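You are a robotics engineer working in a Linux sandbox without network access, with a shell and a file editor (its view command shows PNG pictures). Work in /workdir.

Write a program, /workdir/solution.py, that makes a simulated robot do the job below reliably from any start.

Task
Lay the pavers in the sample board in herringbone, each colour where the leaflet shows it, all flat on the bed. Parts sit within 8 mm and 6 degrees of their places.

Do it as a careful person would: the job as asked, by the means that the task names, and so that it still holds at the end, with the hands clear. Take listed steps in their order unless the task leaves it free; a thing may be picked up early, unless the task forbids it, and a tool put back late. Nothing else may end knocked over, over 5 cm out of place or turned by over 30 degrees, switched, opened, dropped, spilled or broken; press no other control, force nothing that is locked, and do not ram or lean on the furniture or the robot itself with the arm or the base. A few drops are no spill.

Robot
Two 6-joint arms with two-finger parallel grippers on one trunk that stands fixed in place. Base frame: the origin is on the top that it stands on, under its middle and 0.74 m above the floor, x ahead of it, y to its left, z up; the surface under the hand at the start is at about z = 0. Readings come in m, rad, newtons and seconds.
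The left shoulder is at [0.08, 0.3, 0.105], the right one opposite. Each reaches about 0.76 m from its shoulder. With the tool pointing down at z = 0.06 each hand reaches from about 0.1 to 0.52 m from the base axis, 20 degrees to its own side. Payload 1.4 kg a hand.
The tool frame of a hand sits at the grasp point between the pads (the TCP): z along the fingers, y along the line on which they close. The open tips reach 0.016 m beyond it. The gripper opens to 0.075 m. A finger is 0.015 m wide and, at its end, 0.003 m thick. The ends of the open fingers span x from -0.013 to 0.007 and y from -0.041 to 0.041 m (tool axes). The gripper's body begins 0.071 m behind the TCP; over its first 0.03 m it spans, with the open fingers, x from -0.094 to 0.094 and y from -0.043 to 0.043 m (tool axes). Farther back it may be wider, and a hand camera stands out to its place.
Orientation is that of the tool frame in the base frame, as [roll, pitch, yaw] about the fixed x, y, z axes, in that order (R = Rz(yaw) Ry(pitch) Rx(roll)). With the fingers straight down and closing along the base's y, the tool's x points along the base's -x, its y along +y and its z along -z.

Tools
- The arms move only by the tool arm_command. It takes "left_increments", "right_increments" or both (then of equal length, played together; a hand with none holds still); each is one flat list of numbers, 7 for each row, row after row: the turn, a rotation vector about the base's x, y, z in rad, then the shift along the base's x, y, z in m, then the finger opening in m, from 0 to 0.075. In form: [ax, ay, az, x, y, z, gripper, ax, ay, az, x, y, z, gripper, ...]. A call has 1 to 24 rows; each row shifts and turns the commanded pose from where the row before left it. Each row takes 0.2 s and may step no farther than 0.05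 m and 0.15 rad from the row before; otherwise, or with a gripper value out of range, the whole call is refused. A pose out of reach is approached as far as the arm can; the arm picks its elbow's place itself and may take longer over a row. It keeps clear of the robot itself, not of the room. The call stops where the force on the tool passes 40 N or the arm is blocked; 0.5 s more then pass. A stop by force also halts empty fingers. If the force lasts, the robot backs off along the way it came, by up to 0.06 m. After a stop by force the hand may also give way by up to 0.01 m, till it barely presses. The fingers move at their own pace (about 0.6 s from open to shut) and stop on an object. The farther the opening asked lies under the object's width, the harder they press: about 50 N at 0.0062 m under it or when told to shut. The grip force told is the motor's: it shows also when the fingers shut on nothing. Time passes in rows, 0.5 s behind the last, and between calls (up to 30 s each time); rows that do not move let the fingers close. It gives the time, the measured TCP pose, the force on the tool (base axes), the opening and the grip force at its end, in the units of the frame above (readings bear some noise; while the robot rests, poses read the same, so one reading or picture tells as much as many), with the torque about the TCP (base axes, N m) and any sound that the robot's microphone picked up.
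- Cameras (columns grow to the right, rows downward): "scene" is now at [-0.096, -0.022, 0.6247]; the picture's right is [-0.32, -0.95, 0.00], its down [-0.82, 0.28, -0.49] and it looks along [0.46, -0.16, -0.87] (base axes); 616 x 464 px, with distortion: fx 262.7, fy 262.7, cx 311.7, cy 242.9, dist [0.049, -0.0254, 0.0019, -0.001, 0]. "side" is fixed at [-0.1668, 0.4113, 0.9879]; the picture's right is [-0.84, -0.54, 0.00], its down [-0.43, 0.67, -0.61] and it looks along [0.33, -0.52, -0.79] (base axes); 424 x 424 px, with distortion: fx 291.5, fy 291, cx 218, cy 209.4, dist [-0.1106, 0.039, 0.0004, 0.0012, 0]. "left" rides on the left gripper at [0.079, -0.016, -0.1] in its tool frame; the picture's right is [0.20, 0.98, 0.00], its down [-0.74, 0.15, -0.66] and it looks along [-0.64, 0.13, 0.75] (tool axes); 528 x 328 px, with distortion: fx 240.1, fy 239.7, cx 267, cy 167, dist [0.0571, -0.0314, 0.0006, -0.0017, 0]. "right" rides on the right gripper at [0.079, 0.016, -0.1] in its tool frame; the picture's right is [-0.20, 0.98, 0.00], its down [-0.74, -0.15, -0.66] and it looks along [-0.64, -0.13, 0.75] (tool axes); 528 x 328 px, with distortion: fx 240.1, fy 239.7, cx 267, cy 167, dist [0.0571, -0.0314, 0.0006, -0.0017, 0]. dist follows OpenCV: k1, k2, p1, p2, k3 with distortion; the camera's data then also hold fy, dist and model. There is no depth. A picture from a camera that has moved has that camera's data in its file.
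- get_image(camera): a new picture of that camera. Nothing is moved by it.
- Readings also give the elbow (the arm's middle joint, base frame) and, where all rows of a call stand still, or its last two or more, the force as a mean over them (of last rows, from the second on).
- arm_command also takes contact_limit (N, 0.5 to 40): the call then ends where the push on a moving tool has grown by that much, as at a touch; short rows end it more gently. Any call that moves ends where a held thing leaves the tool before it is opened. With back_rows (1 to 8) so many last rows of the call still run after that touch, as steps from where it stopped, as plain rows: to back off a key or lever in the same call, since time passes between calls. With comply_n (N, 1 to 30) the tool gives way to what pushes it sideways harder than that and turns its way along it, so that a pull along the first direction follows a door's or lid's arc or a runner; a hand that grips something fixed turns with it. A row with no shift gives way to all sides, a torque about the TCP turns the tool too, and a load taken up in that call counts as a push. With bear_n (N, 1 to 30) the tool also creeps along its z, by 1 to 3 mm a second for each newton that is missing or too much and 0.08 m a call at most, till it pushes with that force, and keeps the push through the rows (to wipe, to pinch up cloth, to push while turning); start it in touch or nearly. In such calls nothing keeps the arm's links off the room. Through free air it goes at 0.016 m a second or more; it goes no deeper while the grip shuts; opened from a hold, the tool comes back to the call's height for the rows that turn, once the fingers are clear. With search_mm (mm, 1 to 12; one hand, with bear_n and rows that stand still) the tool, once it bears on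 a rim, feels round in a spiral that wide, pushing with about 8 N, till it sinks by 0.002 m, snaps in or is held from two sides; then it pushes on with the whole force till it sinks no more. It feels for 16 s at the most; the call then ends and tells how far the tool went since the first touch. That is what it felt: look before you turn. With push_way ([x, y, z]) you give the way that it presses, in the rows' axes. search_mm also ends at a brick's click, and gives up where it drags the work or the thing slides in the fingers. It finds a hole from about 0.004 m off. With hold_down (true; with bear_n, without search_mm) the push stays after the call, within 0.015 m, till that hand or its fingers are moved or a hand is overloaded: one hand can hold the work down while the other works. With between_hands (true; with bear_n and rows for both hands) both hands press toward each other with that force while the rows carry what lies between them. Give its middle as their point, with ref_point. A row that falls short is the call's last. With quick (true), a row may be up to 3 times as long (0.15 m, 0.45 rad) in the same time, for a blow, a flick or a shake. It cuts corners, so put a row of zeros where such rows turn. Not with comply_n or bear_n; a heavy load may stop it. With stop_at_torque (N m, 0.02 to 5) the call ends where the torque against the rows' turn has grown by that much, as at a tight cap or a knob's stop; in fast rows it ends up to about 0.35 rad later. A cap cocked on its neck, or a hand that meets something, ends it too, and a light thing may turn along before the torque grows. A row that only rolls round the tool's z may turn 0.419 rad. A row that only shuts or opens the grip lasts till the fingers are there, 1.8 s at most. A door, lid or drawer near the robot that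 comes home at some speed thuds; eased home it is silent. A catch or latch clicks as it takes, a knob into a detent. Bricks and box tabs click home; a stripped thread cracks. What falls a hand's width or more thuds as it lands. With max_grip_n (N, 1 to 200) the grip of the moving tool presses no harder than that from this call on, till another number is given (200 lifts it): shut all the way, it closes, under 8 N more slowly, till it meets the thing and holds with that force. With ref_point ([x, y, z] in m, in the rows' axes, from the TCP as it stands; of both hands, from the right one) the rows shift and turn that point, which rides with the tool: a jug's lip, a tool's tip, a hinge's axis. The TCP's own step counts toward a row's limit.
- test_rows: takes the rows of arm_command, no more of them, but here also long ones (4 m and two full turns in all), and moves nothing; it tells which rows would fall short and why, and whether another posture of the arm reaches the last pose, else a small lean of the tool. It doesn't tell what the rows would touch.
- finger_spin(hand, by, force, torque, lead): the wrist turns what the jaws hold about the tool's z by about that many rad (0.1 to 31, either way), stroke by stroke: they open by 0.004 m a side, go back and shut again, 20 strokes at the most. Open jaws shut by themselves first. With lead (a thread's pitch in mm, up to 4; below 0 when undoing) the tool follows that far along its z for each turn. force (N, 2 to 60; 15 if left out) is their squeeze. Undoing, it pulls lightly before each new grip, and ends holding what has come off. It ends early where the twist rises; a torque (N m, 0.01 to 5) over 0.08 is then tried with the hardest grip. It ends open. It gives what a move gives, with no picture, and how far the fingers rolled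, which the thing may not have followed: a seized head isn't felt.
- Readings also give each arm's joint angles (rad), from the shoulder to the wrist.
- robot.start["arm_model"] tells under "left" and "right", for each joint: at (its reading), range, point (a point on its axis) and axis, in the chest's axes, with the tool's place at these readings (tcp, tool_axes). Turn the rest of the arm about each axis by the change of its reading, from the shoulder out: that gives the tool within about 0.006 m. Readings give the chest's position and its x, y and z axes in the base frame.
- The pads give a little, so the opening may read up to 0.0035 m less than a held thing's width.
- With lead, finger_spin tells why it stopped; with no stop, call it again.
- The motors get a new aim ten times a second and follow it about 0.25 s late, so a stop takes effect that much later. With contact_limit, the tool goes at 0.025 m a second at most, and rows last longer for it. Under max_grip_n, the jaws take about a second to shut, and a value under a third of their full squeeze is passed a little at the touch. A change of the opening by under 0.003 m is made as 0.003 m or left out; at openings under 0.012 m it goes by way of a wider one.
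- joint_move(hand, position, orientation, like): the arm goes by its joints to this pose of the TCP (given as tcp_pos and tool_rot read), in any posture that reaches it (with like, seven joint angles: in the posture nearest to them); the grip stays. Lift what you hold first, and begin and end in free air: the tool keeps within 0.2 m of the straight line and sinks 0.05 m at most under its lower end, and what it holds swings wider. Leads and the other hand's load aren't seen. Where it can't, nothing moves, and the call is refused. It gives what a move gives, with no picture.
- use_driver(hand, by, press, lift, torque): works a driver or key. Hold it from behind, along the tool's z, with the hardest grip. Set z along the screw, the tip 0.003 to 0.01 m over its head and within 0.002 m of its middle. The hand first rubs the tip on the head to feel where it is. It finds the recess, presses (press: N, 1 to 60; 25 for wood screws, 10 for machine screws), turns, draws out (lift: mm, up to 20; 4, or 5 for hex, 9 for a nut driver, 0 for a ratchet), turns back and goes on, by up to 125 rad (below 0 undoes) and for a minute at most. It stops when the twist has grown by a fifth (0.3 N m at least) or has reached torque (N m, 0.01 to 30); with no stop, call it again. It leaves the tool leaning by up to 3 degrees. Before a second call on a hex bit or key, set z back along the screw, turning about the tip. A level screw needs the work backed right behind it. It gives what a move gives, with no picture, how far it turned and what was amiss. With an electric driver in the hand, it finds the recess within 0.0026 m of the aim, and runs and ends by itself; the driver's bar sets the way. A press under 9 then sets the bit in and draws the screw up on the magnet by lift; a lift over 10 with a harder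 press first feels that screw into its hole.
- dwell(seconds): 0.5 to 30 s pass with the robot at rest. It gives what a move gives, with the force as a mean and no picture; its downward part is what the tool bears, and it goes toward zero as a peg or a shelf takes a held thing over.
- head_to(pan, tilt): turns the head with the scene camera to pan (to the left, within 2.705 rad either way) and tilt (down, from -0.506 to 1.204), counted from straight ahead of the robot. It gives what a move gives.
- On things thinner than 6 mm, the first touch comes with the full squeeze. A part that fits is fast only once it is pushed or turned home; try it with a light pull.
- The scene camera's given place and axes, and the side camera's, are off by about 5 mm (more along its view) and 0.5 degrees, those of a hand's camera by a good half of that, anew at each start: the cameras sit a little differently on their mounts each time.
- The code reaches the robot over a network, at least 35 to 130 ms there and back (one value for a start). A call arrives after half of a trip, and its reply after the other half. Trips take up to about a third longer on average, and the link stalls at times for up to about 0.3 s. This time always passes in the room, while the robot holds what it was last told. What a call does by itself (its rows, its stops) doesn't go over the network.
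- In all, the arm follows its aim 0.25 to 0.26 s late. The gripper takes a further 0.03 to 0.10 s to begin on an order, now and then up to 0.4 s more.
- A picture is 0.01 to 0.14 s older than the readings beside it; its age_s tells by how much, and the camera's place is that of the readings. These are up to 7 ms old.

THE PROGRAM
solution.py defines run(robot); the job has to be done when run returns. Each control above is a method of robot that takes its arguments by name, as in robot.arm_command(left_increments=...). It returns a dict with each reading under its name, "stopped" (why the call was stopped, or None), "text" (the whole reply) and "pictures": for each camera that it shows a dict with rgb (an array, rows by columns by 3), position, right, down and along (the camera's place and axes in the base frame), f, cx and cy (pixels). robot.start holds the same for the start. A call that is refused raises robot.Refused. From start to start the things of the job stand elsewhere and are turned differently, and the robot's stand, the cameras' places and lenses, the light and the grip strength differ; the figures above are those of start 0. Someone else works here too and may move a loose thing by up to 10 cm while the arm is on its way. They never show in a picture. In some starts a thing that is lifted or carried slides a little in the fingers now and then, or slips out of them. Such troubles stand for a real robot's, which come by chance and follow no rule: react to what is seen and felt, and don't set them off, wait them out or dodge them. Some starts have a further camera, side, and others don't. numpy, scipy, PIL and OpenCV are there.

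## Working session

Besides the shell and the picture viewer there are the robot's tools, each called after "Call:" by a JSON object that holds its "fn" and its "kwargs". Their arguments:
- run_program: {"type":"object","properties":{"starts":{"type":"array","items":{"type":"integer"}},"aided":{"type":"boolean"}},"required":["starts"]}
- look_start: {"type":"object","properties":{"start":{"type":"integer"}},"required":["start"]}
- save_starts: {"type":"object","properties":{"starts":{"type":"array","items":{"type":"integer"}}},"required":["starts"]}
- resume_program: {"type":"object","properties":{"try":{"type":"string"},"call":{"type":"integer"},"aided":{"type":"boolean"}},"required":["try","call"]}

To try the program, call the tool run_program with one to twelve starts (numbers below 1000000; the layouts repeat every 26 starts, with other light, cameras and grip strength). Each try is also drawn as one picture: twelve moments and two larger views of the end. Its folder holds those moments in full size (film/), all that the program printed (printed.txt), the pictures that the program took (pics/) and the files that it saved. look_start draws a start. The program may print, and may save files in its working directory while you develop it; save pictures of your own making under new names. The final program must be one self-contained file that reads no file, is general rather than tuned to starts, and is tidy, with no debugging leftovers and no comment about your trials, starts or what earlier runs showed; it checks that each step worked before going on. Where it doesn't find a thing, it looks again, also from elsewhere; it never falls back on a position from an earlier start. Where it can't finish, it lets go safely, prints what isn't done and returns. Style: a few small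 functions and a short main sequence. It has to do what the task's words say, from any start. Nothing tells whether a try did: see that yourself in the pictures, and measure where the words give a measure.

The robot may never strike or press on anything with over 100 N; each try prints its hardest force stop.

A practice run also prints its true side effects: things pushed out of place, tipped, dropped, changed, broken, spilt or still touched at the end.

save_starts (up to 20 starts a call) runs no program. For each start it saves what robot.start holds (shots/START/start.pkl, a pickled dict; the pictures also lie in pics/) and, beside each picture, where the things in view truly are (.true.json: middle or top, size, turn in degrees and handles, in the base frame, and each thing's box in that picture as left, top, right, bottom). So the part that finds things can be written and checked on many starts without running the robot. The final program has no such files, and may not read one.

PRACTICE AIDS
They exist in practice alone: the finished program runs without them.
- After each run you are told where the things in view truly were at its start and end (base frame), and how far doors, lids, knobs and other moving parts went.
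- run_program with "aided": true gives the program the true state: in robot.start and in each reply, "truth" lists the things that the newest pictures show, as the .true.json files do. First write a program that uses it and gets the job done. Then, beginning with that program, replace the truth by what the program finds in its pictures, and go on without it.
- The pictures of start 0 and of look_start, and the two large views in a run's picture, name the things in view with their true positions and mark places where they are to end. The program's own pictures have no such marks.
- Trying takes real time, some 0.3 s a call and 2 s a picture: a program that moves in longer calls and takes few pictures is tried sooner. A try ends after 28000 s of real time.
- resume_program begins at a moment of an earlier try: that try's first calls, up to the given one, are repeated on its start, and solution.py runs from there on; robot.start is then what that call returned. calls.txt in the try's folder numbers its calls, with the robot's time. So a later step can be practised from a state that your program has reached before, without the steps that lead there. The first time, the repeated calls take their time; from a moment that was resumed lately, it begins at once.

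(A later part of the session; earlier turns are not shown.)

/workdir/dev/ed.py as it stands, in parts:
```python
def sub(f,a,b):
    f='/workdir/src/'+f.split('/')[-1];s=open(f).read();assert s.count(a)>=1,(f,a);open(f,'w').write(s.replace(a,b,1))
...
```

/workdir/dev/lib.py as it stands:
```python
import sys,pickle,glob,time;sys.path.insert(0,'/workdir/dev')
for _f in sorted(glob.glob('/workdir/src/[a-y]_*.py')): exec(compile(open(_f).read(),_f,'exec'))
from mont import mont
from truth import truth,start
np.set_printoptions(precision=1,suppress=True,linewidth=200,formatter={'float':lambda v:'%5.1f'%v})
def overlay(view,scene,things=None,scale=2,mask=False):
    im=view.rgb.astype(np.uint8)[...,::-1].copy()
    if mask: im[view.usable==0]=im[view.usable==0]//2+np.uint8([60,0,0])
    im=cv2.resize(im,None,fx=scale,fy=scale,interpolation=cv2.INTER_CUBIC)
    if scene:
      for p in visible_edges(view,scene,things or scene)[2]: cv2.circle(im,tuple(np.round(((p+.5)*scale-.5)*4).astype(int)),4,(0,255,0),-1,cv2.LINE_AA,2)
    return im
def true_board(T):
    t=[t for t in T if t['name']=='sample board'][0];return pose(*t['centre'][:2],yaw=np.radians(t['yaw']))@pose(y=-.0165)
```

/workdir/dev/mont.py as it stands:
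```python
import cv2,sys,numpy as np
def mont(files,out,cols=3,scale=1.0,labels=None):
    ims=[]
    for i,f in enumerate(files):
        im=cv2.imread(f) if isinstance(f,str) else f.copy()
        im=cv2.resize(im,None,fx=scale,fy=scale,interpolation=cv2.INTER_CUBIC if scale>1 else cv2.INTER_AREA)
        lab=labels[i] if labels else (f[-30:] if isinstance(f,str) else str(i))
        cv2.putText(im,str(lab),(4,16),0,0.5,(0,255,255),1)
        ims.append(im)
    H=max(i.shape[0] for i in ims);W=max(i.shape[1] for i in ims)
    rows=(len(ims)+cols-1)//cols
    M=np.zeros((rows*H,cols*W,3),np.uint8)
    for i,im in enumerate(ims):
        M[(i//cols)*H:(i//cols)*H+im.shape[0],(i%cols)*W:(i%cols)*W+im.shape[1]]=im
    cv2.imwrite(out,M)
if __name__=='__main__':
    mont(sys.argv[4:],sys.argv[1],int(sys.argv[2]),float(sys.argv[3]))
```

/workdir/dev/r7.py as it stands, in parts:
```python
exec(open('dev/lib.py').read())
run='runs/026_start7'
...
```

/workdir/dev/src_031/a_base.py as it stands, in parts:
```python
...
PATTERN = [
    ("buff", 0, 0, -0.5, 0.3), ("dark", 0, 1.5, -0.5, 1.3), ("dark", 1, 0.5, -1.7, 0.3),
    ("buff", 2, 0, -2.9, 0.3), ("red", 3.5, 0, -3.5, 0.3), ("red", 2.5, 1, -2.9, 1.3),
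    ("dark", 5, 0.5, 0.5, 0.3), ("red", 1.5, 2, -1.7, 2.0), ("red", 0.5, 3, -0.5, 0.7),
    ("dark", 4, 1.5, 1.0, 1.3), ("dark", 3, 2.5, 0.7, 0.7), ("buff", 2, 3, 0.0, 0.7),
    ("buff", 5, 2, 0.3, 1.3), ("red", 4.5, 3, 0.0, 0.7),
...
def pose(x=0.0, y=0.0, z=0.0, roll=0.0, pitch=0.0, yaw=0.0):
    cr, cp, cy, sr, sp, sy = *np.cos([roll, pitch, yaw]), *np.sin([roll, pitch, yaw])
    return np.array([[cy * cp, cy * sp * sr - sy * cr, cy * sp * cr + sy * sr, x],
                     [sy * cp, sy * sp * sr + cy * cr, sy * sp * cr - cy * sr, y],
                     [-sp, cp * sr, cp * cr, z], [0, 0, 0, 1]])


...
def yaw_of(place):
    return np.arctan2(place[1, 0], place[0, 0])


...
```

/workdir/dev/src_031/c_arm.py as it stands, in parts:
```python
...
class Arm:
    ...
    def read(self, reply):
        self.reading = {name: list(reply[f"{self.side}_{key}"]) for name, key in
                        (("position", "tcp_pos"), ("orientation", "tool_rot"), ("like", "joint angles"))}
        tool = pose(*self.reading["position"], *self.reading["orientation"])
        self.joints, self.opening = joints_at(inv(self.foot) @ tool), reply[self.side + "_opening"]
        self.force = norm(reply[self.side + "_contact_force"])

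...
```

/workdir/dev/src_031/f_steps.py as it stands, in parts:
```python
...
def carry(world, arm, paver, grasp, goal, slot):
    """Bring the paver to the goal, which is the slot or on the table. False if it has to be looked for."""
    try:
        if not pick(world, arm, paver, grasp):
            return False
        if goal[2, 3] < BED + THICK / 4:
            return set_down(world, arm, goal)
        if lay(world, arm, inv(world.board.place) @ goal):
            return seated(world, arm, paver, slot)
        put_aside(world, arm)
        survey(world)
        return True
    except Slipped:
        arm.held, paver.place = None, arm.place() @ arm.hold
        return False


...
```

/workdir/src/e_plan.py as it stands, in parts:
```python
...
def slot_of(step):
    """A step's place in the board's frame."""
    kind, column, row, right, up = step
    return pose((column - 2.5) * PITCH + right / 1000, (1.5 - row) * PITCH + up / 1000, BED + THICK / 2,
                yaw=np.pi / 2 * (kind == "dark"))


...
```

Call:
{"fn": "run_program", "kwargs": {"starts": [402,403,404,405,406,407,408,409,410,411,412,414]}}

```text
start 402: the program ran to its end; ended at 1181 s after 938 calls; force stops 0; side effects: none; picture: runs/031_start402/film.png
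truly, at the start (base frame, m): sample board middle [0.409, 0.204, 0.013], turned -86.0 degrees; clay paver middle [0.41, 0.439, 0.013], turned 174.0 degrees; clay paver middle [0.216, -0.097, 0.013], turned 120.0 degrees; clay paver middle [0.542, 0.694, 0.013], turned 65.0 degrees; clay paver middle [0.529, -0.102, 0.013], turned 33.0 degrees; clay paver middle [0.511, 0.501, 0.013], turned 99.0 degrees; clay paver middle [0.127, 0.048, 0.013], turned -9.0 degrees; clay paver middle [0.359, 0.575, 0.013], turned -5.0 degrees; clay paver middle [0.219, -0.306, 0.013], turned -130.0 degrees; clay paver middle [0.233, 0.724, 0.013], turned 165.0 degrees; clay paver middle [0.368, -0.104, 0.013], turned 18.0 degrees; half paver middle [0.233, 0.483, 0.013], turned 133.0 degrees; half paver middle [0.475, -0.216, 0.013], turned 35.0 degrees; half paver middle [0.108, 0.487, 0.013], turned 34.0 degrees; half paver middle [0.395, -0.324, 0.013], turned -93.0 degrees
truly, at the end (base frame, m): sample board middle [0.409, 0.204, 0.013], turned -86.0 degrees; clay paver middle [0.475, 0.16, 0.025], turned -86.0 degrees; clay paver middle [0.42, 0.207, 0.025], turned 94.0 degrees; clay paver middle [0.323, 0.095, 0.025], turned -87.0 degrees; clay paver middle [0.308, 0.3, 0.025], turned 95.0 degrees; clay paver middle [0.366, 0.254, 0.025], turned 94.0 degrees; clay paver middle [0.453, 0.079, 0.025], turned 3.0 degrees; clay paver middle [0.385, 0.331, 0.025], turned 4.0 degrees; clay paver middle [0.346, 0.176, 0.025], turned -176.0 degrees; clay paver middle [0.44, 0.284, 0.025], turned 4.0 degrees; clay paver middle [0.398, 0.129, 0.025], turned 4.0 degrees; half paver middle [0.462, 0.338, 0.025], turned 4.0 degrees; half paver middle [0.375, 0.071, 0.025], turned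 3.0 degrees; half paver middle [0.468, 0.236, 0.025], turned 94.0 degrees; half paver middle [0.314, 0.224, 0.025], turned -86.0 degrees

start 403: the program ran to its end; ended at 1149 s after 894 calls; force stops 0; side effects: none; picture: runs/031_start403/film.png
truly, at the start (base frame, m): sample board middle [0.364, 0.3, 0.013], turned -90.0 degrees; clay paver middle [0.305, 0.793, 0.013], turned 170.0 degrees; clay paver middle [0.145, 0.106, 0.013], turned 57.0 degrees; clay paver middle [0.324, 0.706, 0.013], turned 13.0 degrees; clay paver middle [0.498, 0.065, 0.013], turned 145.0 degrees; clay paver middle [0.643, 0.592, 0.013], turned 123.0 degrees; clay paver middle [0.307, 0.045, 0.013], turned 5.0 degrees; clay paver middle [0.322, 0.589, 0.013], turned -135.0 degrees; clay paver middle [0.418, -0.205, 0.013], turned 164.0 degrees; clay paver middle [0.519, 0.541, 0.013], turned 165.0 degrees; clay paver middle [0.463, -0.025, 0.013], turned 0.0 degrees; half paver middle [0.119, 0.44, 0.013], turned 23.0 degrees; half paver middle [0.138, -0.064, 0.013], turned -142.0 degrees; half paver middle [0.084, 0.631, 0.013], turned 147.0 degrees; half paver middle [0.335, -0.104, 0.013], turned 9.0 degrees; leaflet middle [0.682, 0.259, 0.133], turned -92.0 degrees
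truly, at the end (base frame, m): sample board middle [0.364, 0.3, 0.013], turned -90.0 degrees; clay paver middle [0.272, 0.402, 0.025], turned -90.0 degrees; clay paver middle [0.426, 0.249, 0.025], turned 91.0 degrees; clay paver middle [0.375, 0.3, 0.025], turned -90.0 degrees; clay paver middle [0.325, 0.354, 0.025], turned -90.0 degrees; clay paver middle [0.271, 0.198, 0.025], turned -90.0 degrees; clay paver middle [0.35, 0.43, 0.025], turned 0.0 degrees; clay paver middle [0.401, 0.376, 0.025], turned -180.0 degrees; clay paver middle [0.399, 0.17, 0.025], turned -180.0 degrees; clay paver middle [0.295, 0.274, 0.025], turned -180.0 degrees; clay paver middle [0.349, 0.223, 0.025], turned 1.0 degrees; half paver middle [0.323, 0.172, 0.025], turned -89.0 degrees; half paver middle [0.425, 0.325, 0.025], turned -90.0 degrees; half paver middle [0.426, 0.43, 0.025], turned 179.0 degrees; half paver middle [0.271, 0.326, 0.025], turned 91.0 degrees

start 404: the program ran to its end; ended at 1109 s after 888 calls; force stops 0; side effects: none; picture: runs/031_start404/film.png
truly, at the start (base frame, m): sample board middle [0.388, 0.086, 0.013], turned -96.0 degrees; clay paver middle [0.496, 0.475, 0.013], turned -102.0 degrees; clay paver middle [0.371, -0.213, 0.013], turned 177.0 degrees; clay paver middle [0.305, 0.628, 0.013], turned -142.0 degrees; clay paver middle [0.463, -0.14, 0.013], turned 3.0 degrees; clay paver middle [0.124, 0.456, 0.013], turned -178.0 degrees; clay paver middle [0.328, -0.14, 0.013], turned -3.0 degrees; clay paver middle [0.247, 0.387, 0.013], turned 49.0 degrees; clay paver middle [0.313, -0.352, 0.013], turned -51.0 degrees; clay paver middle [0.484, 0.36, 0.013], turned -14.0 degrees; clay paver middle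 [0.57, -0.264, 0.013], turned 130.0 degrees; half paver middle [0.143, 0.154, 0.013], turned -2.0 degrees; half paver middle [0.113, -0.094, 0.013], turned 141.0 degrees; half paver middle [0.544, 0.595, 0.013], turned -48.0 degrees; half paver middle [0.487, -0.418, 0.013], turned -45.0 degrees; leaflet middle [0.679, 0.099, 0.133], turned -93.0 degrees
truly, at the end (base frame, m): sample board middle [0.388, 0.086, 0.013], turned -96.0 degrees; clay paver middle [0.443, 0.029, 0.025], turned 84.0 degrees; clay paver middle [0.304, 0.198, 0.025], turned 84.0 degrees; clay paver middle [0.398, 0.087, 0.025], turned 83.0 degrees; clay paver middle [0.284, -0.008, 0.025], turned 85.0 degrees; clay paver middle [0.352, 0.144, 0.025], turned 84.0 degrees; clay paver middle [0.365, 0.01, 0.025], turned -6.0 degrees; clay paver middle [0.382, 0.217, 0.025], turned -6.0 degrees; clay paver middle [0.408, -0.045, 0.025], turned -6.0 degrees; clay paver middle [0.432, 0.161, 0.025], turned -5.0 degrees; clay paver middle [0.318, 0.068, 0.025], turned -5.0 degrees; half paver middle [0.458, 0.209, 0.025], turned 85.0 degrees; half paver middle [0.452, 0.104, 0.025], turned -96.0 degrees; half paver middle [0.332, -0.037, 0.025], turned 175.0 degrees; half paver middle [0.299, 0.122, 0.025], turned -6.0 degrees

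start 405: the program ran to its end; ended at 987 s after 779 calls; force stops 0; side effects: none; picture: runs/031_start405/film.png
truly, at the start (base frame, m): sample board middle [0.375, 0.015, 0.013], turned -87.0 degrees; clay paver middle [0.319, 0.29, 0.013], turned 47.0 degrees; clay paver middle [0.299, -0.289, 0.013], turned 13.0 degrees; clay paver middle [0.183, 0.425, 0.013], turned 24.0 degrees; clay paver middle [0.143, -0.042, 0.013], turned -104.0 degrees; clay paver middle [0.554, 0.351, 0.013], turned 170.0 degrees; clay paver middle [0.387, -0.466, 0.013], turned 35.0 degrees; clay paver middle [0.393, 0.51, 0.013], turned 125.0 degrees; clay paver middle [0.172, -0.263, 0.013], turned 137.0 degrees; clay paver middle [0.444, 0.258, 0.013], turned -1.0 degrees; clay paver middle [0.433, -0.295, 0.013], turned 41.0 degrees; half paver middle [0.152, 0.217, 0.013], turned 8.0 degrees; half paver middle [0.17, -0.408, 0.013], turned 29.0 degrees; half paver middle [0.385, 0.398, 0.013], turned 122.0 degrees; half paver middle [0.57, -0.358, 0.013], turned 175.0 degrees; leaflet middle [0.646, 0.053, 0.133], turned -85.0 degrees
truly, at the end (base frame, m): sample board middle [0.375, 0.015, 0.013], turned -87.0 degrees; clay paver middle [0.384, 0.018, 0.025], turned -88.0 degrees; clay paver middle [0.276, 0.112, 0.025], turned 93.0 degrees; clay paver middle [0.287, -0.092, 0.025], turned 92.0 degrees; clay paver middle [0.439, -0.031, 0.025], turned -87.0 degrees; clay paver middle [0.332, 0.066, 0.025], turned 91.0 degrees; clay paver middle [0.417, -0.112, 0.025], turned 4.0 degrees; clay paver middle [0.408, 0.096, 0.025], turned 3.0 degrees; clay paver middle [0.308, -0.015, 0.025], turned -177.0 degrees; clay paver middle [0.355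, 0.145, 0.025], turned 3.0 degrees; clay paver middle [0.364, -0.063, 0.025], turned 3.0 degrees; half paver middle [0.342, -0.115, 0.025], turned -176.0 degrees; half paver middle [0.281, 0.035, 0.025], turned 1.0 degrees; half paver middle [0.431, 0.148, 0.025], turned -87.0 degrees; half paver middle [0.433, 0.045, 0.025], turned -178.0 degrees

start 406: the program ran to its end; ended at 1049 s after 794 calls; force stops 0; side effects: none; picture: runs/031_start406/film.png
truly, at the start (base frame, m): sample board middle [0.342, 0.209, 0.013], turned -92.0 degrees; clay paver middle [0.332, 0.463, 0.013], turned -108.0 degrees; clay paver middle [0.127, 0.074, 0.013], turned 47.0 degrees; clay paver middle [0.126, 0.494, 0.013], turned -169.0 degrees; clay paver middle [0.29, -0.292, 0.013], turned -63.0 degrees; clay paver middle [0.384, 0.612, 0.013], turned 93.0 degrees; clay paver middle [0.169, -0.117, 0.013], turned 90.0 degrees; clay paver middle [0.256, 0.662, 0.013], turned -152.0 degrees; clay paver middle [0.416, -0.222, 0.013], turned -98.0 degrees; clay paver middle [0.464, 0.505, 0.013], turned 3.0 degrees; clay paver middle [0.531, -0.148, 0.013], turned 45.0 degrees; half paver middle [0.138, 0.177, 0.013], turned 90.0 degrees; half paver middle [0.393, -0.084, 0.013], turned -161.0 degrees; half paver middle [0.484, 0.658, 0.013], turned 77.0 degrees; half paver middle [0.532, -0.262, 0.013], turned -19.0 degrees
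truly, at the end (base frame, m): sample board middle [0.342, 0.209, 0.013], turned -92.0 degrees; clay paver middle [0.353, 0.209, 0.025], turned 88.0 degrees; clay paver middle [0.251, 0.314, 0.025], turned 88.0 degrees; clay paver middle [0.403, 0.158, 0.025], turned 88.0 degrees; clay paver middle [0.245, 0.109, 0.025], turned 89.0 degrees; clay paver middle [0.305, 0.265, 0.025], turned -92.0 degrees; clay paver middle [0.332, 0.34, 0.025], turned 178.0 degrees; clay paver middle [0.382, 0.285, 0.025], turned 178.0 degrees; clay paver middle [0.325, 0.131, 0.025], turned 180.0 degrees; clay paver middle [0.375, 0.079, 0.025], turned -2.0 degrees; clay paver middle [0.273, 0.186, 0.025], turned 178.0 degrees; half paver middle [0.409, 0.336, 0.025], turned -1.0 degrees; half paver middle [0.404, 0.234, 0.025], turned -91.0 degrees; half paver middle [0.297, 0.08, 0.025], turned -2.0 degrees; half paver middle [0.25, 0.238, 0.025], turned 88.0 degrees

start 407: the program ran to its end; ended at 1190 s after 861 calls; force stops 0; side effects: none; picture: runs/031_start407/film.png
truly, at the start (base frame, m): sample board middle [0.381, 0.088, 0.013], turned -86.0 degrees; clay paver middle [0.179, 0.358, 0.013], turned -166.0 degrees; clay paver middle [0.392, -0.277, 0.013], turned 87.0 degrees; clay paver middle [0.235, 0.456, 0.013], turned -177.0 degrees; clay paver middle [0.431, -0.139, 0.013], turned -1.0 degrees; clay paver middle [0.557, 0.439, 0.013], turned -71.0 degrees; clay paver middle [0.124, 0.017, 0.013], turned 39.0 degrees; clay paver middle [0.333, 0.362, 0.013], turned 167.0 degrees; clay paver middle [0.492, -0.397, 0.013], turned -172.0 degrees; clay paver middle [0.48, 0.327, 0.013], turned 2.0 degrees; clay paver middle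 [0.551, -0.285, 0.013], turned 35.0 degrees; half paver middle [0.367, 0.447, 0.013], turned -164.0 degrees; half paver middle [0.187, -0.192, 0.013], turned -178.0 degrees; half paver middle [0.453, 0.48, 0.013], turned 158.0 degrees; half paver middle [0.301, -0.184, 0.013], turned -97.0 degrees; leaflet middle [0.671, 0.036, 0.133], turned -85.0 degrees
truly, at the end (base frame, m): sample board middle [0.381, 0.088, 0.013], turned -86.0 degrees; clay paver middle [0.295, -0.021, 0.025], turned -86.0 degrees; clay paver middle [0.391, 0.089, 0.025], turned -86.0 degrees; clay paver middle [0.446, 0.042, 0.025], turned 93.0 degrees; clay paver middle [0.336, 0.139, 0.025], turned -87.0 degrees; clay paver middle [0.281, 0.185, 0.025], turned 94.0 degrees; clay paver middle [0.314, 0.058, 0.025], turned 4.0 degrees; clay paver middle [0.358, 0.216, 0.025], turned -177.0 degrees; clay paver middle [0.425, -0.039, 0.025], turned -175.0 degrees; clay paver middle [0.411, 0.166, 0.025], turned 4.0 degrees; clay paver middle [0.371, 0.011, 0.025], turned 4.0 degrees; half paver middle [0.434, 0.219, 0.025], turned 94.0 degrees; half paver middle [0.348, -0.044, 0.025], turned 95.0 degrees; half paver middle [0.441, 0.118, 0.025], turned 4.0 degrees; half paver middle [0.287, 0.109, 0.025], turned 3.0 degrees

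start 408: the program ran to its end; ended at 952 s after 728 calls; force stops 0; side effects: none; picture: runs/031_start408/film.png
truly, at the start (base frame, m): sample board middle [0.307, 0.134, 0.013], turned -88.0 degrees; clay paver middle [0.52, 0.521, 0.013], turned 26.0 degrees; clay paver middle [0.176, -0.178, 0.013], turned 171.0 degrees; clay paver middle [0.074, 0.489, 0.013], turned -157.0 degrees; clay paver middle [0.427, -0.091, 0.013], turned -7.0 degrees; clay paver middle [0.144, 0.617, 0.013], turned 168.0 degrees; clay paver middle [0.24, -0.095, 0.013], turned 1.0 degrees; clay paver middle [0.256, 0.451, 0.013], turned 81.0 degrees; clay paver middle [0.323, -0.272, 0.013], turned 163.0 degrees; clay paver middle [0.365, 0.378, 0.013], turned -32.0 degrees; clay paver middle [0.434, -0.174, 0.013], turned -11.0 degrees; half paver middle [0.03, 0.106, 0.013], turned -44.0 degrees; half paver middle [0.112, -0.055, 0.013], turned -13.0 degrees; half paver middle [0.393, 0.471, 0.013], turned -99.0 degrees; half paver middle [0.608, -0.244, 0.013], turned -177.0 degrees; leaflet middle [0.634, 0.159, 0.133], turned -88.0 degrees
truly, at the end (base frame, m): sample board middle [0.307, 0.134, 0.013], turned -88.0 degrees; clay paver middle [0.263, 0.187, 0.025], turned -89.0 degrees; clay paver middle [0.21, 0.235, 0.025], turned 91.0 degrees; clay paver middle [0.318, 0.136, 0.025], turned 92.0 degrees; clay paver middle [0.217, 0.028, 0.025], turned 92.0 degrees; clay paver middle [0.371, 0.088, 0.025], turned -88.0 degrees; clay paver middle [0.34, 0.214, 0.025], turned 3.0 degrees; clay paver middle [0.288, 0.264, 0.025], turned 1.0 degrees; clay paver middle [0.296, 0.057, 0.025], turned -177.0 degrees; clay paver middle [0.346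, 0.007, 0.025], turned 2.0 degrees; clay paver middle [0.24, 0.107, 0.025], turned 2.0 degrees; half paver middle [0.213, 0.158, 0.025], turned 92.0 degrees; half paver middle [0.369, 0.165, 0.025], turned 2.0 degrees; half paver middle [0.365, 0.266, 0.025], turned -178.0 degrees; half paver middle [0.27, 0.004, 0.025], turned -90.0 degrees

start 409: the program ran to its end; ended at 1183 s after 867 calls; force stops 0; side effects: none; picture: runs/031_start409/film.png
truly, at the start (base frame, m): sample board middle [0.386, -0.017, 0.013], turned -89.0 degrees; clay paver middle [0.148, 0.17, 0.013], turned -174.0 degrees; clay paver middle [0.042, -0.12, 0.013], turned 121.0 degrees; clay paver middle [0.292, 0.531, 0.013], turned 179.0 degrees; clay paver middle [0.436, -0.242, 0.013], turned 11.0 degrees; clay paver middle [0.191, 0.38, 0.013], turned -1.0 degrees; clay paver middle [0.272, -0.31, 0.013], turned 29.0 degrees; clay paver middle [0.569, 0.496, 0.013], turned -15.0 degrees; clay paver middle [0.168, -0.431, 0.013], turned 71.0 degrees; clay paver middle [0.594, 0.277, 0.013], turned 14.0 degrees; clay paver middle [0.42, -0.348, 0.013], turned -16.0 degrees; half paver middle [0.181, -0.02, 0.013], turned -81.0 degrees; half paver middle [0.109, 0.03, 0.013], turned 1.0 degrees; half paver middle [0.309, 0.249, 0.013], turned 51.0 degrees; half paver middle [0.488, -0.48, 0.013], turned -152.0 degrees; leaflet middle [0.655, -0.09, 0.133], turned -91.0 degrees
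truly, at the end (base frame, m): sample board middle [0.386, -0.017, 0.013], turned -89.0 degrees; clay paver middle [0.344, 0.034, 0.025], turned 90.0 degrees; clay paver middle [0.295, -0.122, 0.025], turned -89.0 degrees; clay paver middle [0.397, -0.012, 0.025], turned 91.0 degrees; clay paver middle [0.448, -0.064, 0.025], turned 91.0 degrees; clay paver middle [0.289, 0.084, 0.025], turned -89.0 degrees; clay paver middle [0.367, 0.113, 0.025], turned 1.0 degrees; clay paver middle [0.32, -0.044, 0.025], turned 2.0 degrees; clay paver middle [0.423, -0.146, 0.025], turned -179.0 degrees; clay paver middle [0.371, -0.095, 0.025], turned -179.0 degrees; clay paver middle [0.419, 0.064, 0.025], turned -179.0 degrees; half paver middle [0.444, 0.114, 0.025], turned 1.0 degrees; half paver middle [0.347, -0.148, 0.025], turned 91.0 degrees; half paver middle [0.446, 0.012, 0.025], turned 1.0 degrees; half paver middle [0.293, 0.007, 0.025], turned -89.0 degrees

start 410: the program ran to its end; ended at 1155 s after 865 calls; force stops 0; side effects: none; picture: runs/031_start410/film.png
truly, at the start (base frame, m): sample board middle [0.369, 0.311, 0.013], turned -95.0 degrees; clay paver middle [0.336, 0.572, 0.013], turned -48.0 degrees; clay paver middle [0.622, -0.048, 0.013], turned 81.0 degrees; clay paver middle [0.425, 0.719, 0.013], turned -4.0 degrees; clay paver middle [0.433, 0.073, 0.013], turned -167.0 degrees; clay paver middle [0.555, 0.673, 0.013], turned -68.0 degrees; clay paver middle [0.186, 0.01, 0.013], turned -71.0 degrees; clay paver middle [0.188, 0.641, 0.013], turned -80.0 degrees; clay paver middle [0.154, -0.155, 0.013], turned 9.0 degrees; clay paver middle [0.456, 0.561, 0.013], turned 1.0 degrees; clay paver middle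 [0.457, -0.093, 0.013], turned 74.0 degrees; half paver middle [0.127, 0.454, 0.013], turned 17.0 degrees; half paver middle [0.148, 0.212, 0.013], turned 159.0 degrees; half paver middle [0.244, 0.768, 0.013], turned -178.0 degrees; half paver middle [0.337, -0.226, 0.013], turned 53.0 degrees
truly, at the end (base frame, m): sample board middle [0.369, 0.311, 0.013], turned -95.0 degrees; clay paver middle [0.425, 0.256, 0.025], turned 85.0 degrees; clay paver middle [0.267, 0.217, 0.025], turned 85.0 degrees; clay paver middle [0.335, 0.368, 0.025], turned 84.0 degrees; clay paver middle [0.38, 0.312, 0.025], turned 84.0 degrees; clay paver middle [0.287, 0.423, 0.025], turned -96.0 degrees; clay paver middle [0.367, 0.441, 0.025], turned -6.0 degrees; clay paver middle [0.413, 0.385, 0.025], turned 174.0 degrees; clay paver middle [0.345, 0.235, 0.025], turned -5.0 degrees; clay paver middle [0.394, 0.179, 0.025], turned -5.0 degrees; clay paver middle [0.299, 0.29, 0.025], turned 174.0 degrees; half paver middle [0.443, 0.434, 0.025], turned 85.0 degrees; half paver middle [0.318, 0.186, 0.025], turned -97.0 degrees; half paver middle [0.432, 0.332, 0.025], turned -96.0 degrees; half paver middle [0.278, 0.346, 0.025], turned -96.0 degrees

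start 411: the program ran to its end; ended at 1005 s after 772 calls; force stops 0; side effects: none; picture: runs/031_start411/film.png
truly, at the start (base frame, m): sample board middle [0.364, 0.2, 0.013], turned -90.0 degrees; clay paver middle [0.336, 0.427, 0.013], turned -2.0 degrees; clay paver middle [0.344, -0.147, 0.013], turned -15.0 degrees; clay paver middle [0.182, 0.433, 0.013], turned -14.0 degrees; clay paver middle [0.545, -0.195, 0.013], turned 15.0 degrees; clay paver middle [0.476, 0.57, 0.013], turned -4.0 degrees; clay paver middle [0.284, -0.043, 0.013], turned -26.0 degrees; clay paver middle [0.205, 0.594, 0.013], turned 88.0 degrees; clay paver middle [0.136, -0.115, 0.013], turned 177.0 degrees; clay paver middle [0.474, 0.459, 0.013], turned 49.0 degrees; clay paver middle [0.476, -0.064, 0.013], turned 140.0 degrees; half paver middle [0.139, 0.192, 0.013], turned 23.0 degrees; half paver middle [0.153, 0.015, 0.013], turned -114.0 degrees; half paver middle [0.411, 0.711, 0.013], turned 159.0 degrees; half paver middle [0.37, -0.235, 0.013], turned 26.0 degrees
truly, at the end (base frame, m): sample board middle [0.364, 0.2, 0.013], turned -90.0 degrees; clay paver middle [0.425, 0.151, 0.025], turned -90.0 degrees; clay paver middle [0.27, 0.304, 0.025], turned -91.0 degrees; clay paver middle [0.374, 0.2, 0.025], turned -90.0 degrees; clay paver middle [0.27, 0.097, 0.025], turned 90.0 degrees; clay paver middle [0.323, 0.253, 0.025], turned -90.0 degrees; clay paver middle [0.401, 0.277, 0.025], turned 0.0 degrees; clay paver middle [0.35, 0.33, 0.025], turned 0.0 degrees; clay paver middle [0.4, 0.07, 0.025], turned 180.0 degrees; clay paver middle [0.349, 0.123, 0.025], turned 0.0 degrees; clay paver middle [0.297, 0.175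, 0.025], turned -180.0 degrees; half paver middle [0.324, 0.071, 0.025], turned -90.0 degrees; half paver middle [0.427, 0.328, 0.025], turned -90.0 degrees; half paver middle [0.271, 0.227, 0.025], turned 90.0 degrees; half paver middle [0.426, 0.227, 0.025], turned 0.0 degrees

start 412: the program ran to its end; ended at 972 s after 772 calls; force stops 0; side effects: none; picture: runs/031_start412/film.png
truly, at the start (base frame, m): sample board middle [0.383, 0.113, 0.013], turned -91.0 degrees; clay paver middle [0.306, 0.384, 0.013], turned 25.0 degrees; clay paver middle [0.26, -0.19, 0.013], turned -86.0 degrees; clay paver middle [0.18, 0.561, 0.013], turned 173.0 degrees; clay paver middle [0.599, -0.233, 0.013], turned 53.0 degrees; clay paver middle [0.573, 0.444, 0.013], turned 19.0 degrees; clay paver middle [0.157, 0.015, 0.013], turned 85.0 degrees; clay paver middle [0.382, 0.571, 0.013], turned -21.0 degrees; clay paver middle [0.277, -0.294, 0.013], turned -7.0 degrees; clay paver middle [0.441, 0.368, 0.013], turned -16.0 degrees; clay paver middle [0.445, -0.232, 0.013], turned 5.0 degrees; half paver middle [0.135, 0.152, 0.013], turned 19.0 degrees; half paver middle [0.187, -0.167, 0.013], turned 4.0 degrees; half paver middle [0.197, 0.451, 0.013], turned 129.0 degrees; half paver middle [0.442, -0.338, 0.013], turned 144.0 degrees; leaflet middle [0.676, 0.172, 0.133], turned -93.0 degrees
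truly, at the end (base frame, m): sample board middle [0.383, 0.113, 0.013], turned -91.0 degrees; clay paver middle [0.394, 0.114, 0.025], turned -91.0 degrees; clay paver middle [0.344, 0.168, 0.025], turned 89.0 degrees; clay paver middle [0.445, 0.063, 0.025], turned 89.0 degrees; clay paver middle [0.287, 0.012, 0.025], turned 89.0 degrees; clay paver middle [0.291, 0.216, 0.025], turned -91.0 degrees; clay paver middle [0.369, 0.243, 0.025], turned 179.0 degrees; clay paver middle [0.365, 0.037, 0.025], turned -1.0 degrees; clay paver middle [0.315, 0.088, 0.025], turned -1.0 degrees; clay paver middle [0.42, 0.19, 0.025], turned 0.0 degrees; clay paver middle [0.418, -0.015, 0.025], turned -1.0 degrees; half paver middle [0.342, -0.016, 0.025], turned -92.0 degrees; half paver middle [0.446, 0.139, 0.025], turned -1.0 degrees; half paver middle [0.447, 0.242, 0.025], turned -91.0 degrees; half paver middle [0.292, 0.14, 0.025], turned 179.0 degrees

start 414: the program ran to its end; ended at 1028 s after 753 calls; force stops 0; side effects: none; picture: runs/031_start414/film.png
truly, at the start (base frame, m): sample board middle [0.307, -0.311, 0.013], turned 177.0 degrees; clay paver middle [-0.004, -0.104, 0.013], turned 155.0 degrees; clay paver middle [0.077, -0.642, 0.013], turned -101.0 degrees; clay paver middle [0.442, -0.084, 0.013], turned -134.0 degrees; clay paver middle [0.442, -0.537, 0.013], turned 6.0 degrees; clay paver middle [0.14, -0.004, 0.013], turned -82.0 degrees; clay paver middle [0.229, -0.537, 0.013], turned 8.0 degrees; clay paver middle [0.278, 0.025, 0.013], turned 2.0 degrees; clay paver middle [0.196, -0.749, 0.013], turned -141.0 degrees; clay paver middle [0.504, 0.185, 0.013], turned -74.0 degrees; clay paver middle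 [0.378, -0.701, 0.013], turned -173.0 degrees; half paver middle [0.235, -0.103, 0.013], turned 68.0 degrees; half paver middle [0.267, -0.625, 0.013], turned 131.0 degrees; half paver middle [0.437, 0.013, 0.013], turned -92.0 degrees; half paver middle [0.431, -0.792, 0.013], turned 15.0 degrees; leaflet middle [0.625, -0.26, 0.133], turned -93.0 degrees
truly, at the end (base frame, m): sample board middle [0.307, -0.311, 0.013], turned 177.0 degrees; clay paver middle [0.209, -0.211, 0.025], turned 177.0 degrees; clay paver middle [0.252, -0.37, 0.025], turned -3.0 degrees; clay paver middle [0.364, -0.272, 0.025], turned 177.0 degrees; clay paver middle [0.412, -0.223, 0.025], turned -3.0 degrees; clay paver middle [0.305, -0.321, 0.025], turned 177.0 degrees; clay paver middle [0.38, -0.349, 0.025], turned -93.0 degrees; clay paver middle [0.438, -0.301, 0.025], turned -93.0 degrees; clay paver middle [0.177, -0.339, 0.025], turned 87.0 degrees; clay paver middle [0.284, -0.241, 0.025], turned 87.0 degrees; clay paver middle [0.23, -0.292, 0.025], turned 87.0 degrees; half paver middle [0.433, -0.378, 0.025], turned -96.0 degrees; half paver middle [0.328, -0.372, 0.025], turned -3.0 degrees; half paver middle [0.335, -0.218, 0.025], turned -93.0 degrees; half paver middle [0.18, -0.263, 0.025], turned -94.0 degrees
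```

```bash
cd /workdir; cat > dev/end031.txt <<'E'
402 409 204 -86|475 160 -86 420 207 94 323 95 -87 308 300 95 366 254 94 453 79 3 385 331 4 346 176 -176 440 284 4 398 129 4 462 338 4 375 71 3 468 236 94 314 224 -86
403 364 300 -90|272 402 -90 426 249 91 375 300 -90 325 354 -90 271 198 -90 350 430 0 401 376 -180 399 170 -180 295 274 -180 349 223 1 323 172 -89 425 325 -90 426 430 179 271 326 91
404 388 86 -96|443 29 84 304 198 84 398 87 83 284 -8 85 352 144 84 365 10 -6 382 217 -6 408 -45 -6 432 161 -5 318 68 -5 458 209 85 452 104 -96 332 -37 175 299 122 -6
405 375 15 -87|384 18 -88 276 112 93 287 -92 92 439 -31 -87 332 66 91 417 -112 4 408 96 3 308 -15 -177 355 145 3 364 -63 3 342 -115 -176 281 35 1 431 148 -87 433 45 -178
406 342 209 -92|353 209 88 251 314 88 403 158 88 245 109 89 305 265 -92 332 340 178 382 285 178 325 131 180 375 79 -2 273 186 178 409 336 -1 404 234 -91 297 80 -2 250 238 88
407 381 88 -86|295 -21 -86 391 89 -86 446 42 93 336 139 -87 281 185 94 314 58 4 358 216 -177 425 -39 -175 411 166 4 371 11 4 434 219 94 348 -44 95 441 118 4 287 109 3
408 307 134 -88|263 187 -89 210 235 91 318 136 92 217 28 92 371 88 -88 340 214 3 288 264 1 296 57 -177 346 7 2 240 107 2 213 158 92 369 165 2 365 266 -178 270 4 -90
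409 386 -17 -89|344 34 90 295 -122 -89 397 -12 91 448 -64 91 289 84 -89 367 113 1 320 -44 2 423 -146 -179 371 -95 -179 419 64 -179 444 114 1 347 -148 91 446 12 1 293 7 -89
410 369 311 -95|425 256 85 267 217 85 335 368 84 380 312 84 287 423 -96 367 441 -6 413 385 174 345 235 -5 394 179 -5 299 290 174 443 434 85 318 186 -97 432 332 -96 278 346 -96
411 364 200 -90|425 151 -90 270 304 -91 374 200 -90 270 97 90 323 253 -90 401 277 0 350 330 0 400 70 180 349 123 0 297 175 -180 324 71 -90 427 328 -90 271 227 90 426 227 0
412 383 113 -91|394 114 -91 344 168 89 445 63 89 287 12 89 291 216 -91 369 243 179 365 37 -1 315 88 -1 420 190 0 418 -15 -1 342 -16 -92 446 139 -1 447 242 -91 292 140 179
414 307 -311 177|209 -211 177 252 -370 -3 364 -272 177 412 -223 -3 305 -321 177 380 -349 -93 438 -301 -93 177 -339 87 284 -241 87 230 -292 87 433 -378 -96 328 -372 -3 335 -218 -93 180 -263 -94
E
cat > dev/final.py <<'E'
exec(open('dev/lib.py').read())
# the tool lists five red, five dark, four half pavers; all z read 0.025
run=sys.argv[1];ims=[]
for l in open(f'dev/end{run}.txt'):
    a,b=l.split('|');n,x,y,w=map(float,a.split());P=np.array(b.split(),float).reshape(-1,3);assert len(P)==14
    B=pose(x/1e3,y/1e3,yaw=np.radians(w))@pose(y=-.0165);K=np.array(['red']*5+['dark']*5+['buff']*4);o=[];used=set()
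    for s in PATTERN:
        N=B@slot_of((*s[:3],0,0));d=norm(P[:,:2]-N[:2,3]*1e3,axis=1)+1e3*(K!=s[0]);i=d.argmin();used.add(i);m=90 if s[0]=='buff' else 180
        o.append((d[i],abs((P[i,2]-np.degrees(yaw_of(N))+m/2)%m-m/2)))
    d=f'runs/{run}_start{int(n)}';c=open(d+'/calls.txt').read()
    print(int(n),len(used),'max %.1f mm %.0f deg'%tuple(np.max(o,0)),'printed',repr(open(d+'/printed.txt').read()[:80]),'left the tool',c.count('left the tool'),'thud',c.count('thud'))
    im=cv2.imread(sorted(glob.glob(d+'/film/*.png'))[-1]);im=cv2.resize(im,(420,int(420*im.shape[0]/im.shape[1])));im=cv2.copyMakeBorder(im,0,420,0,0,0)[:260];cv2.putText(im,str(int(n)),(5,20),0,.6,(255,255,255),2);ims.append(im)
ims+=[ims[0]*0]*(-len(ims)%4)
cv2.imwrite(f'dev/end{run}.png',np.vstack([np.hstack(ims[i:i+4]) for i in range(0,len(ims),4)]))
E
python dev/final.py 031; head -5 runs/031_start402/calls.txt | cut -c1-200; grep -c . runs/031_start402/calls.txt; grep -il "stop" runs/029_start309/calls.txt; sed -n 225,226p runs/029_start309/calls.txt | cut -c1-300
```

```text
402 14 max 4.4 mm 1 deg printed '' left the tool 0 thud 0
403 14 max 4.0 mm 1 deg printed '' left the tool 0 thud 0
404 14 max 4.8 mm 1 deg printed '' left the tool 0 thud 0
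405 14 max 3.4 mm 2 deg printed '' left the tool 0 thud 0
406 14 max 4.5 mm 2 deg printed '' left the tool 0 thud 0
407 14 max 3.1 mm 1 deg printed '' left the tool 0 thud 0
408 14 max 3.9 mm 2 deg printed '' left the tool 0 thud 0
409 14 max 5.1 mm 1 deg printed '' left the tool 0 thud 0
410 14 max 4.1 mm 2 deg printed '' left the tool 0 thud 0
411 14 max 3.0 mm 1 deg printed '' left the tool 0 thud 0
412 14 max 3.8 mm 1 deg printed '' left the tool 0 thud 0
414 14 max 3.9 mm 3 deg printed '' left the tool 0 thud 0
1 1.4 s arm_command
2 6.5 s arm_command
3 7.9 s arm_command
4 11.4 s arm_command
5 12.8 s head_to
938
225 286.9 s arm_command
226 288.3 s arm_command
```

View /workdir/dev/end031.png

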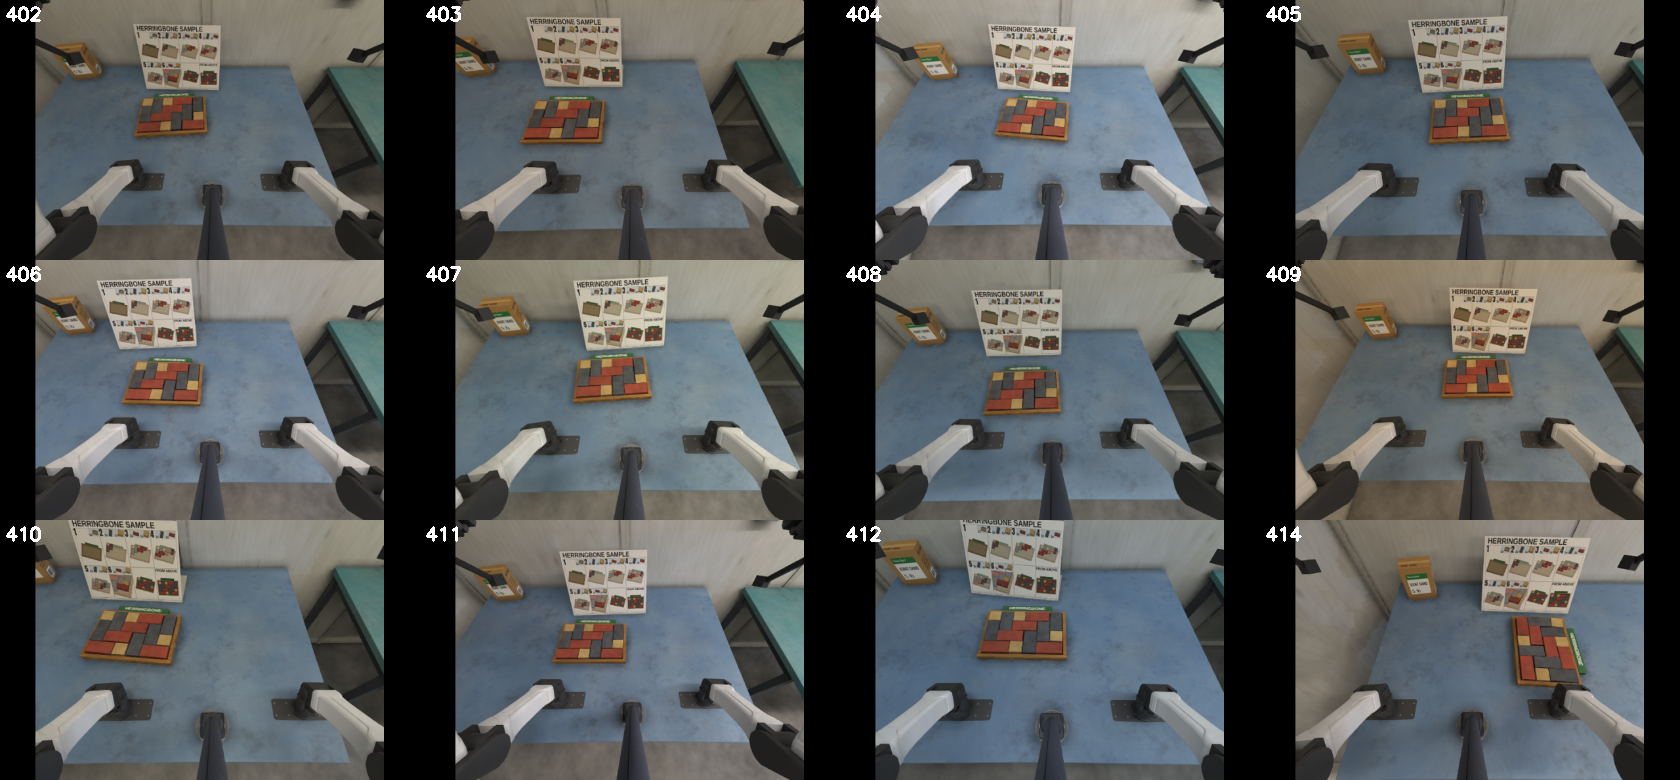

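```bash
cd /workdir; python - <<'E'
exec(open('dev/ed.py').read())
sub('f_steps.py','''    except Slipped:
        arm.held, paver.place''','''    except Slipped:
        print(f"A {paver.kind} paver has slipped out of the fingers; looking for it.")
        arm.held, paver.place''')
E
dev/mk.sh clean; diff solution.py runs/031_start402/solution.py; rm -rf dev/src_032; cp -r src dev/src_032
sed -i "s/,'printed',repr.*$/,'printed',repr(open(d+'\/printed.txt').read()[:400]))/" dev/final.py
python - <<'E'
import cv2,glob,numpy as np
im=cv2.imread(sorted(glob.glob('/workdir/runs/031_start412/film/*.png'))[-1]);print(im.shape);h,w=im.shape[:2]
c=im[0:int(h*.58),int(w*.24):int(w*.58)]
cv2.imwrite('/workdir/dev/zoom.png',cv2.resize(c,None,fx=900/c.shape[0],fy=900/c.shape[0],interpolation=cv2.INTER_CUBIC))
E
```

```text
1437 solution.py
1385d1384
<         print(f"A {paver.kind} paver has slipped out of the fingers; looking for it.")
(400, 640, 3)
```

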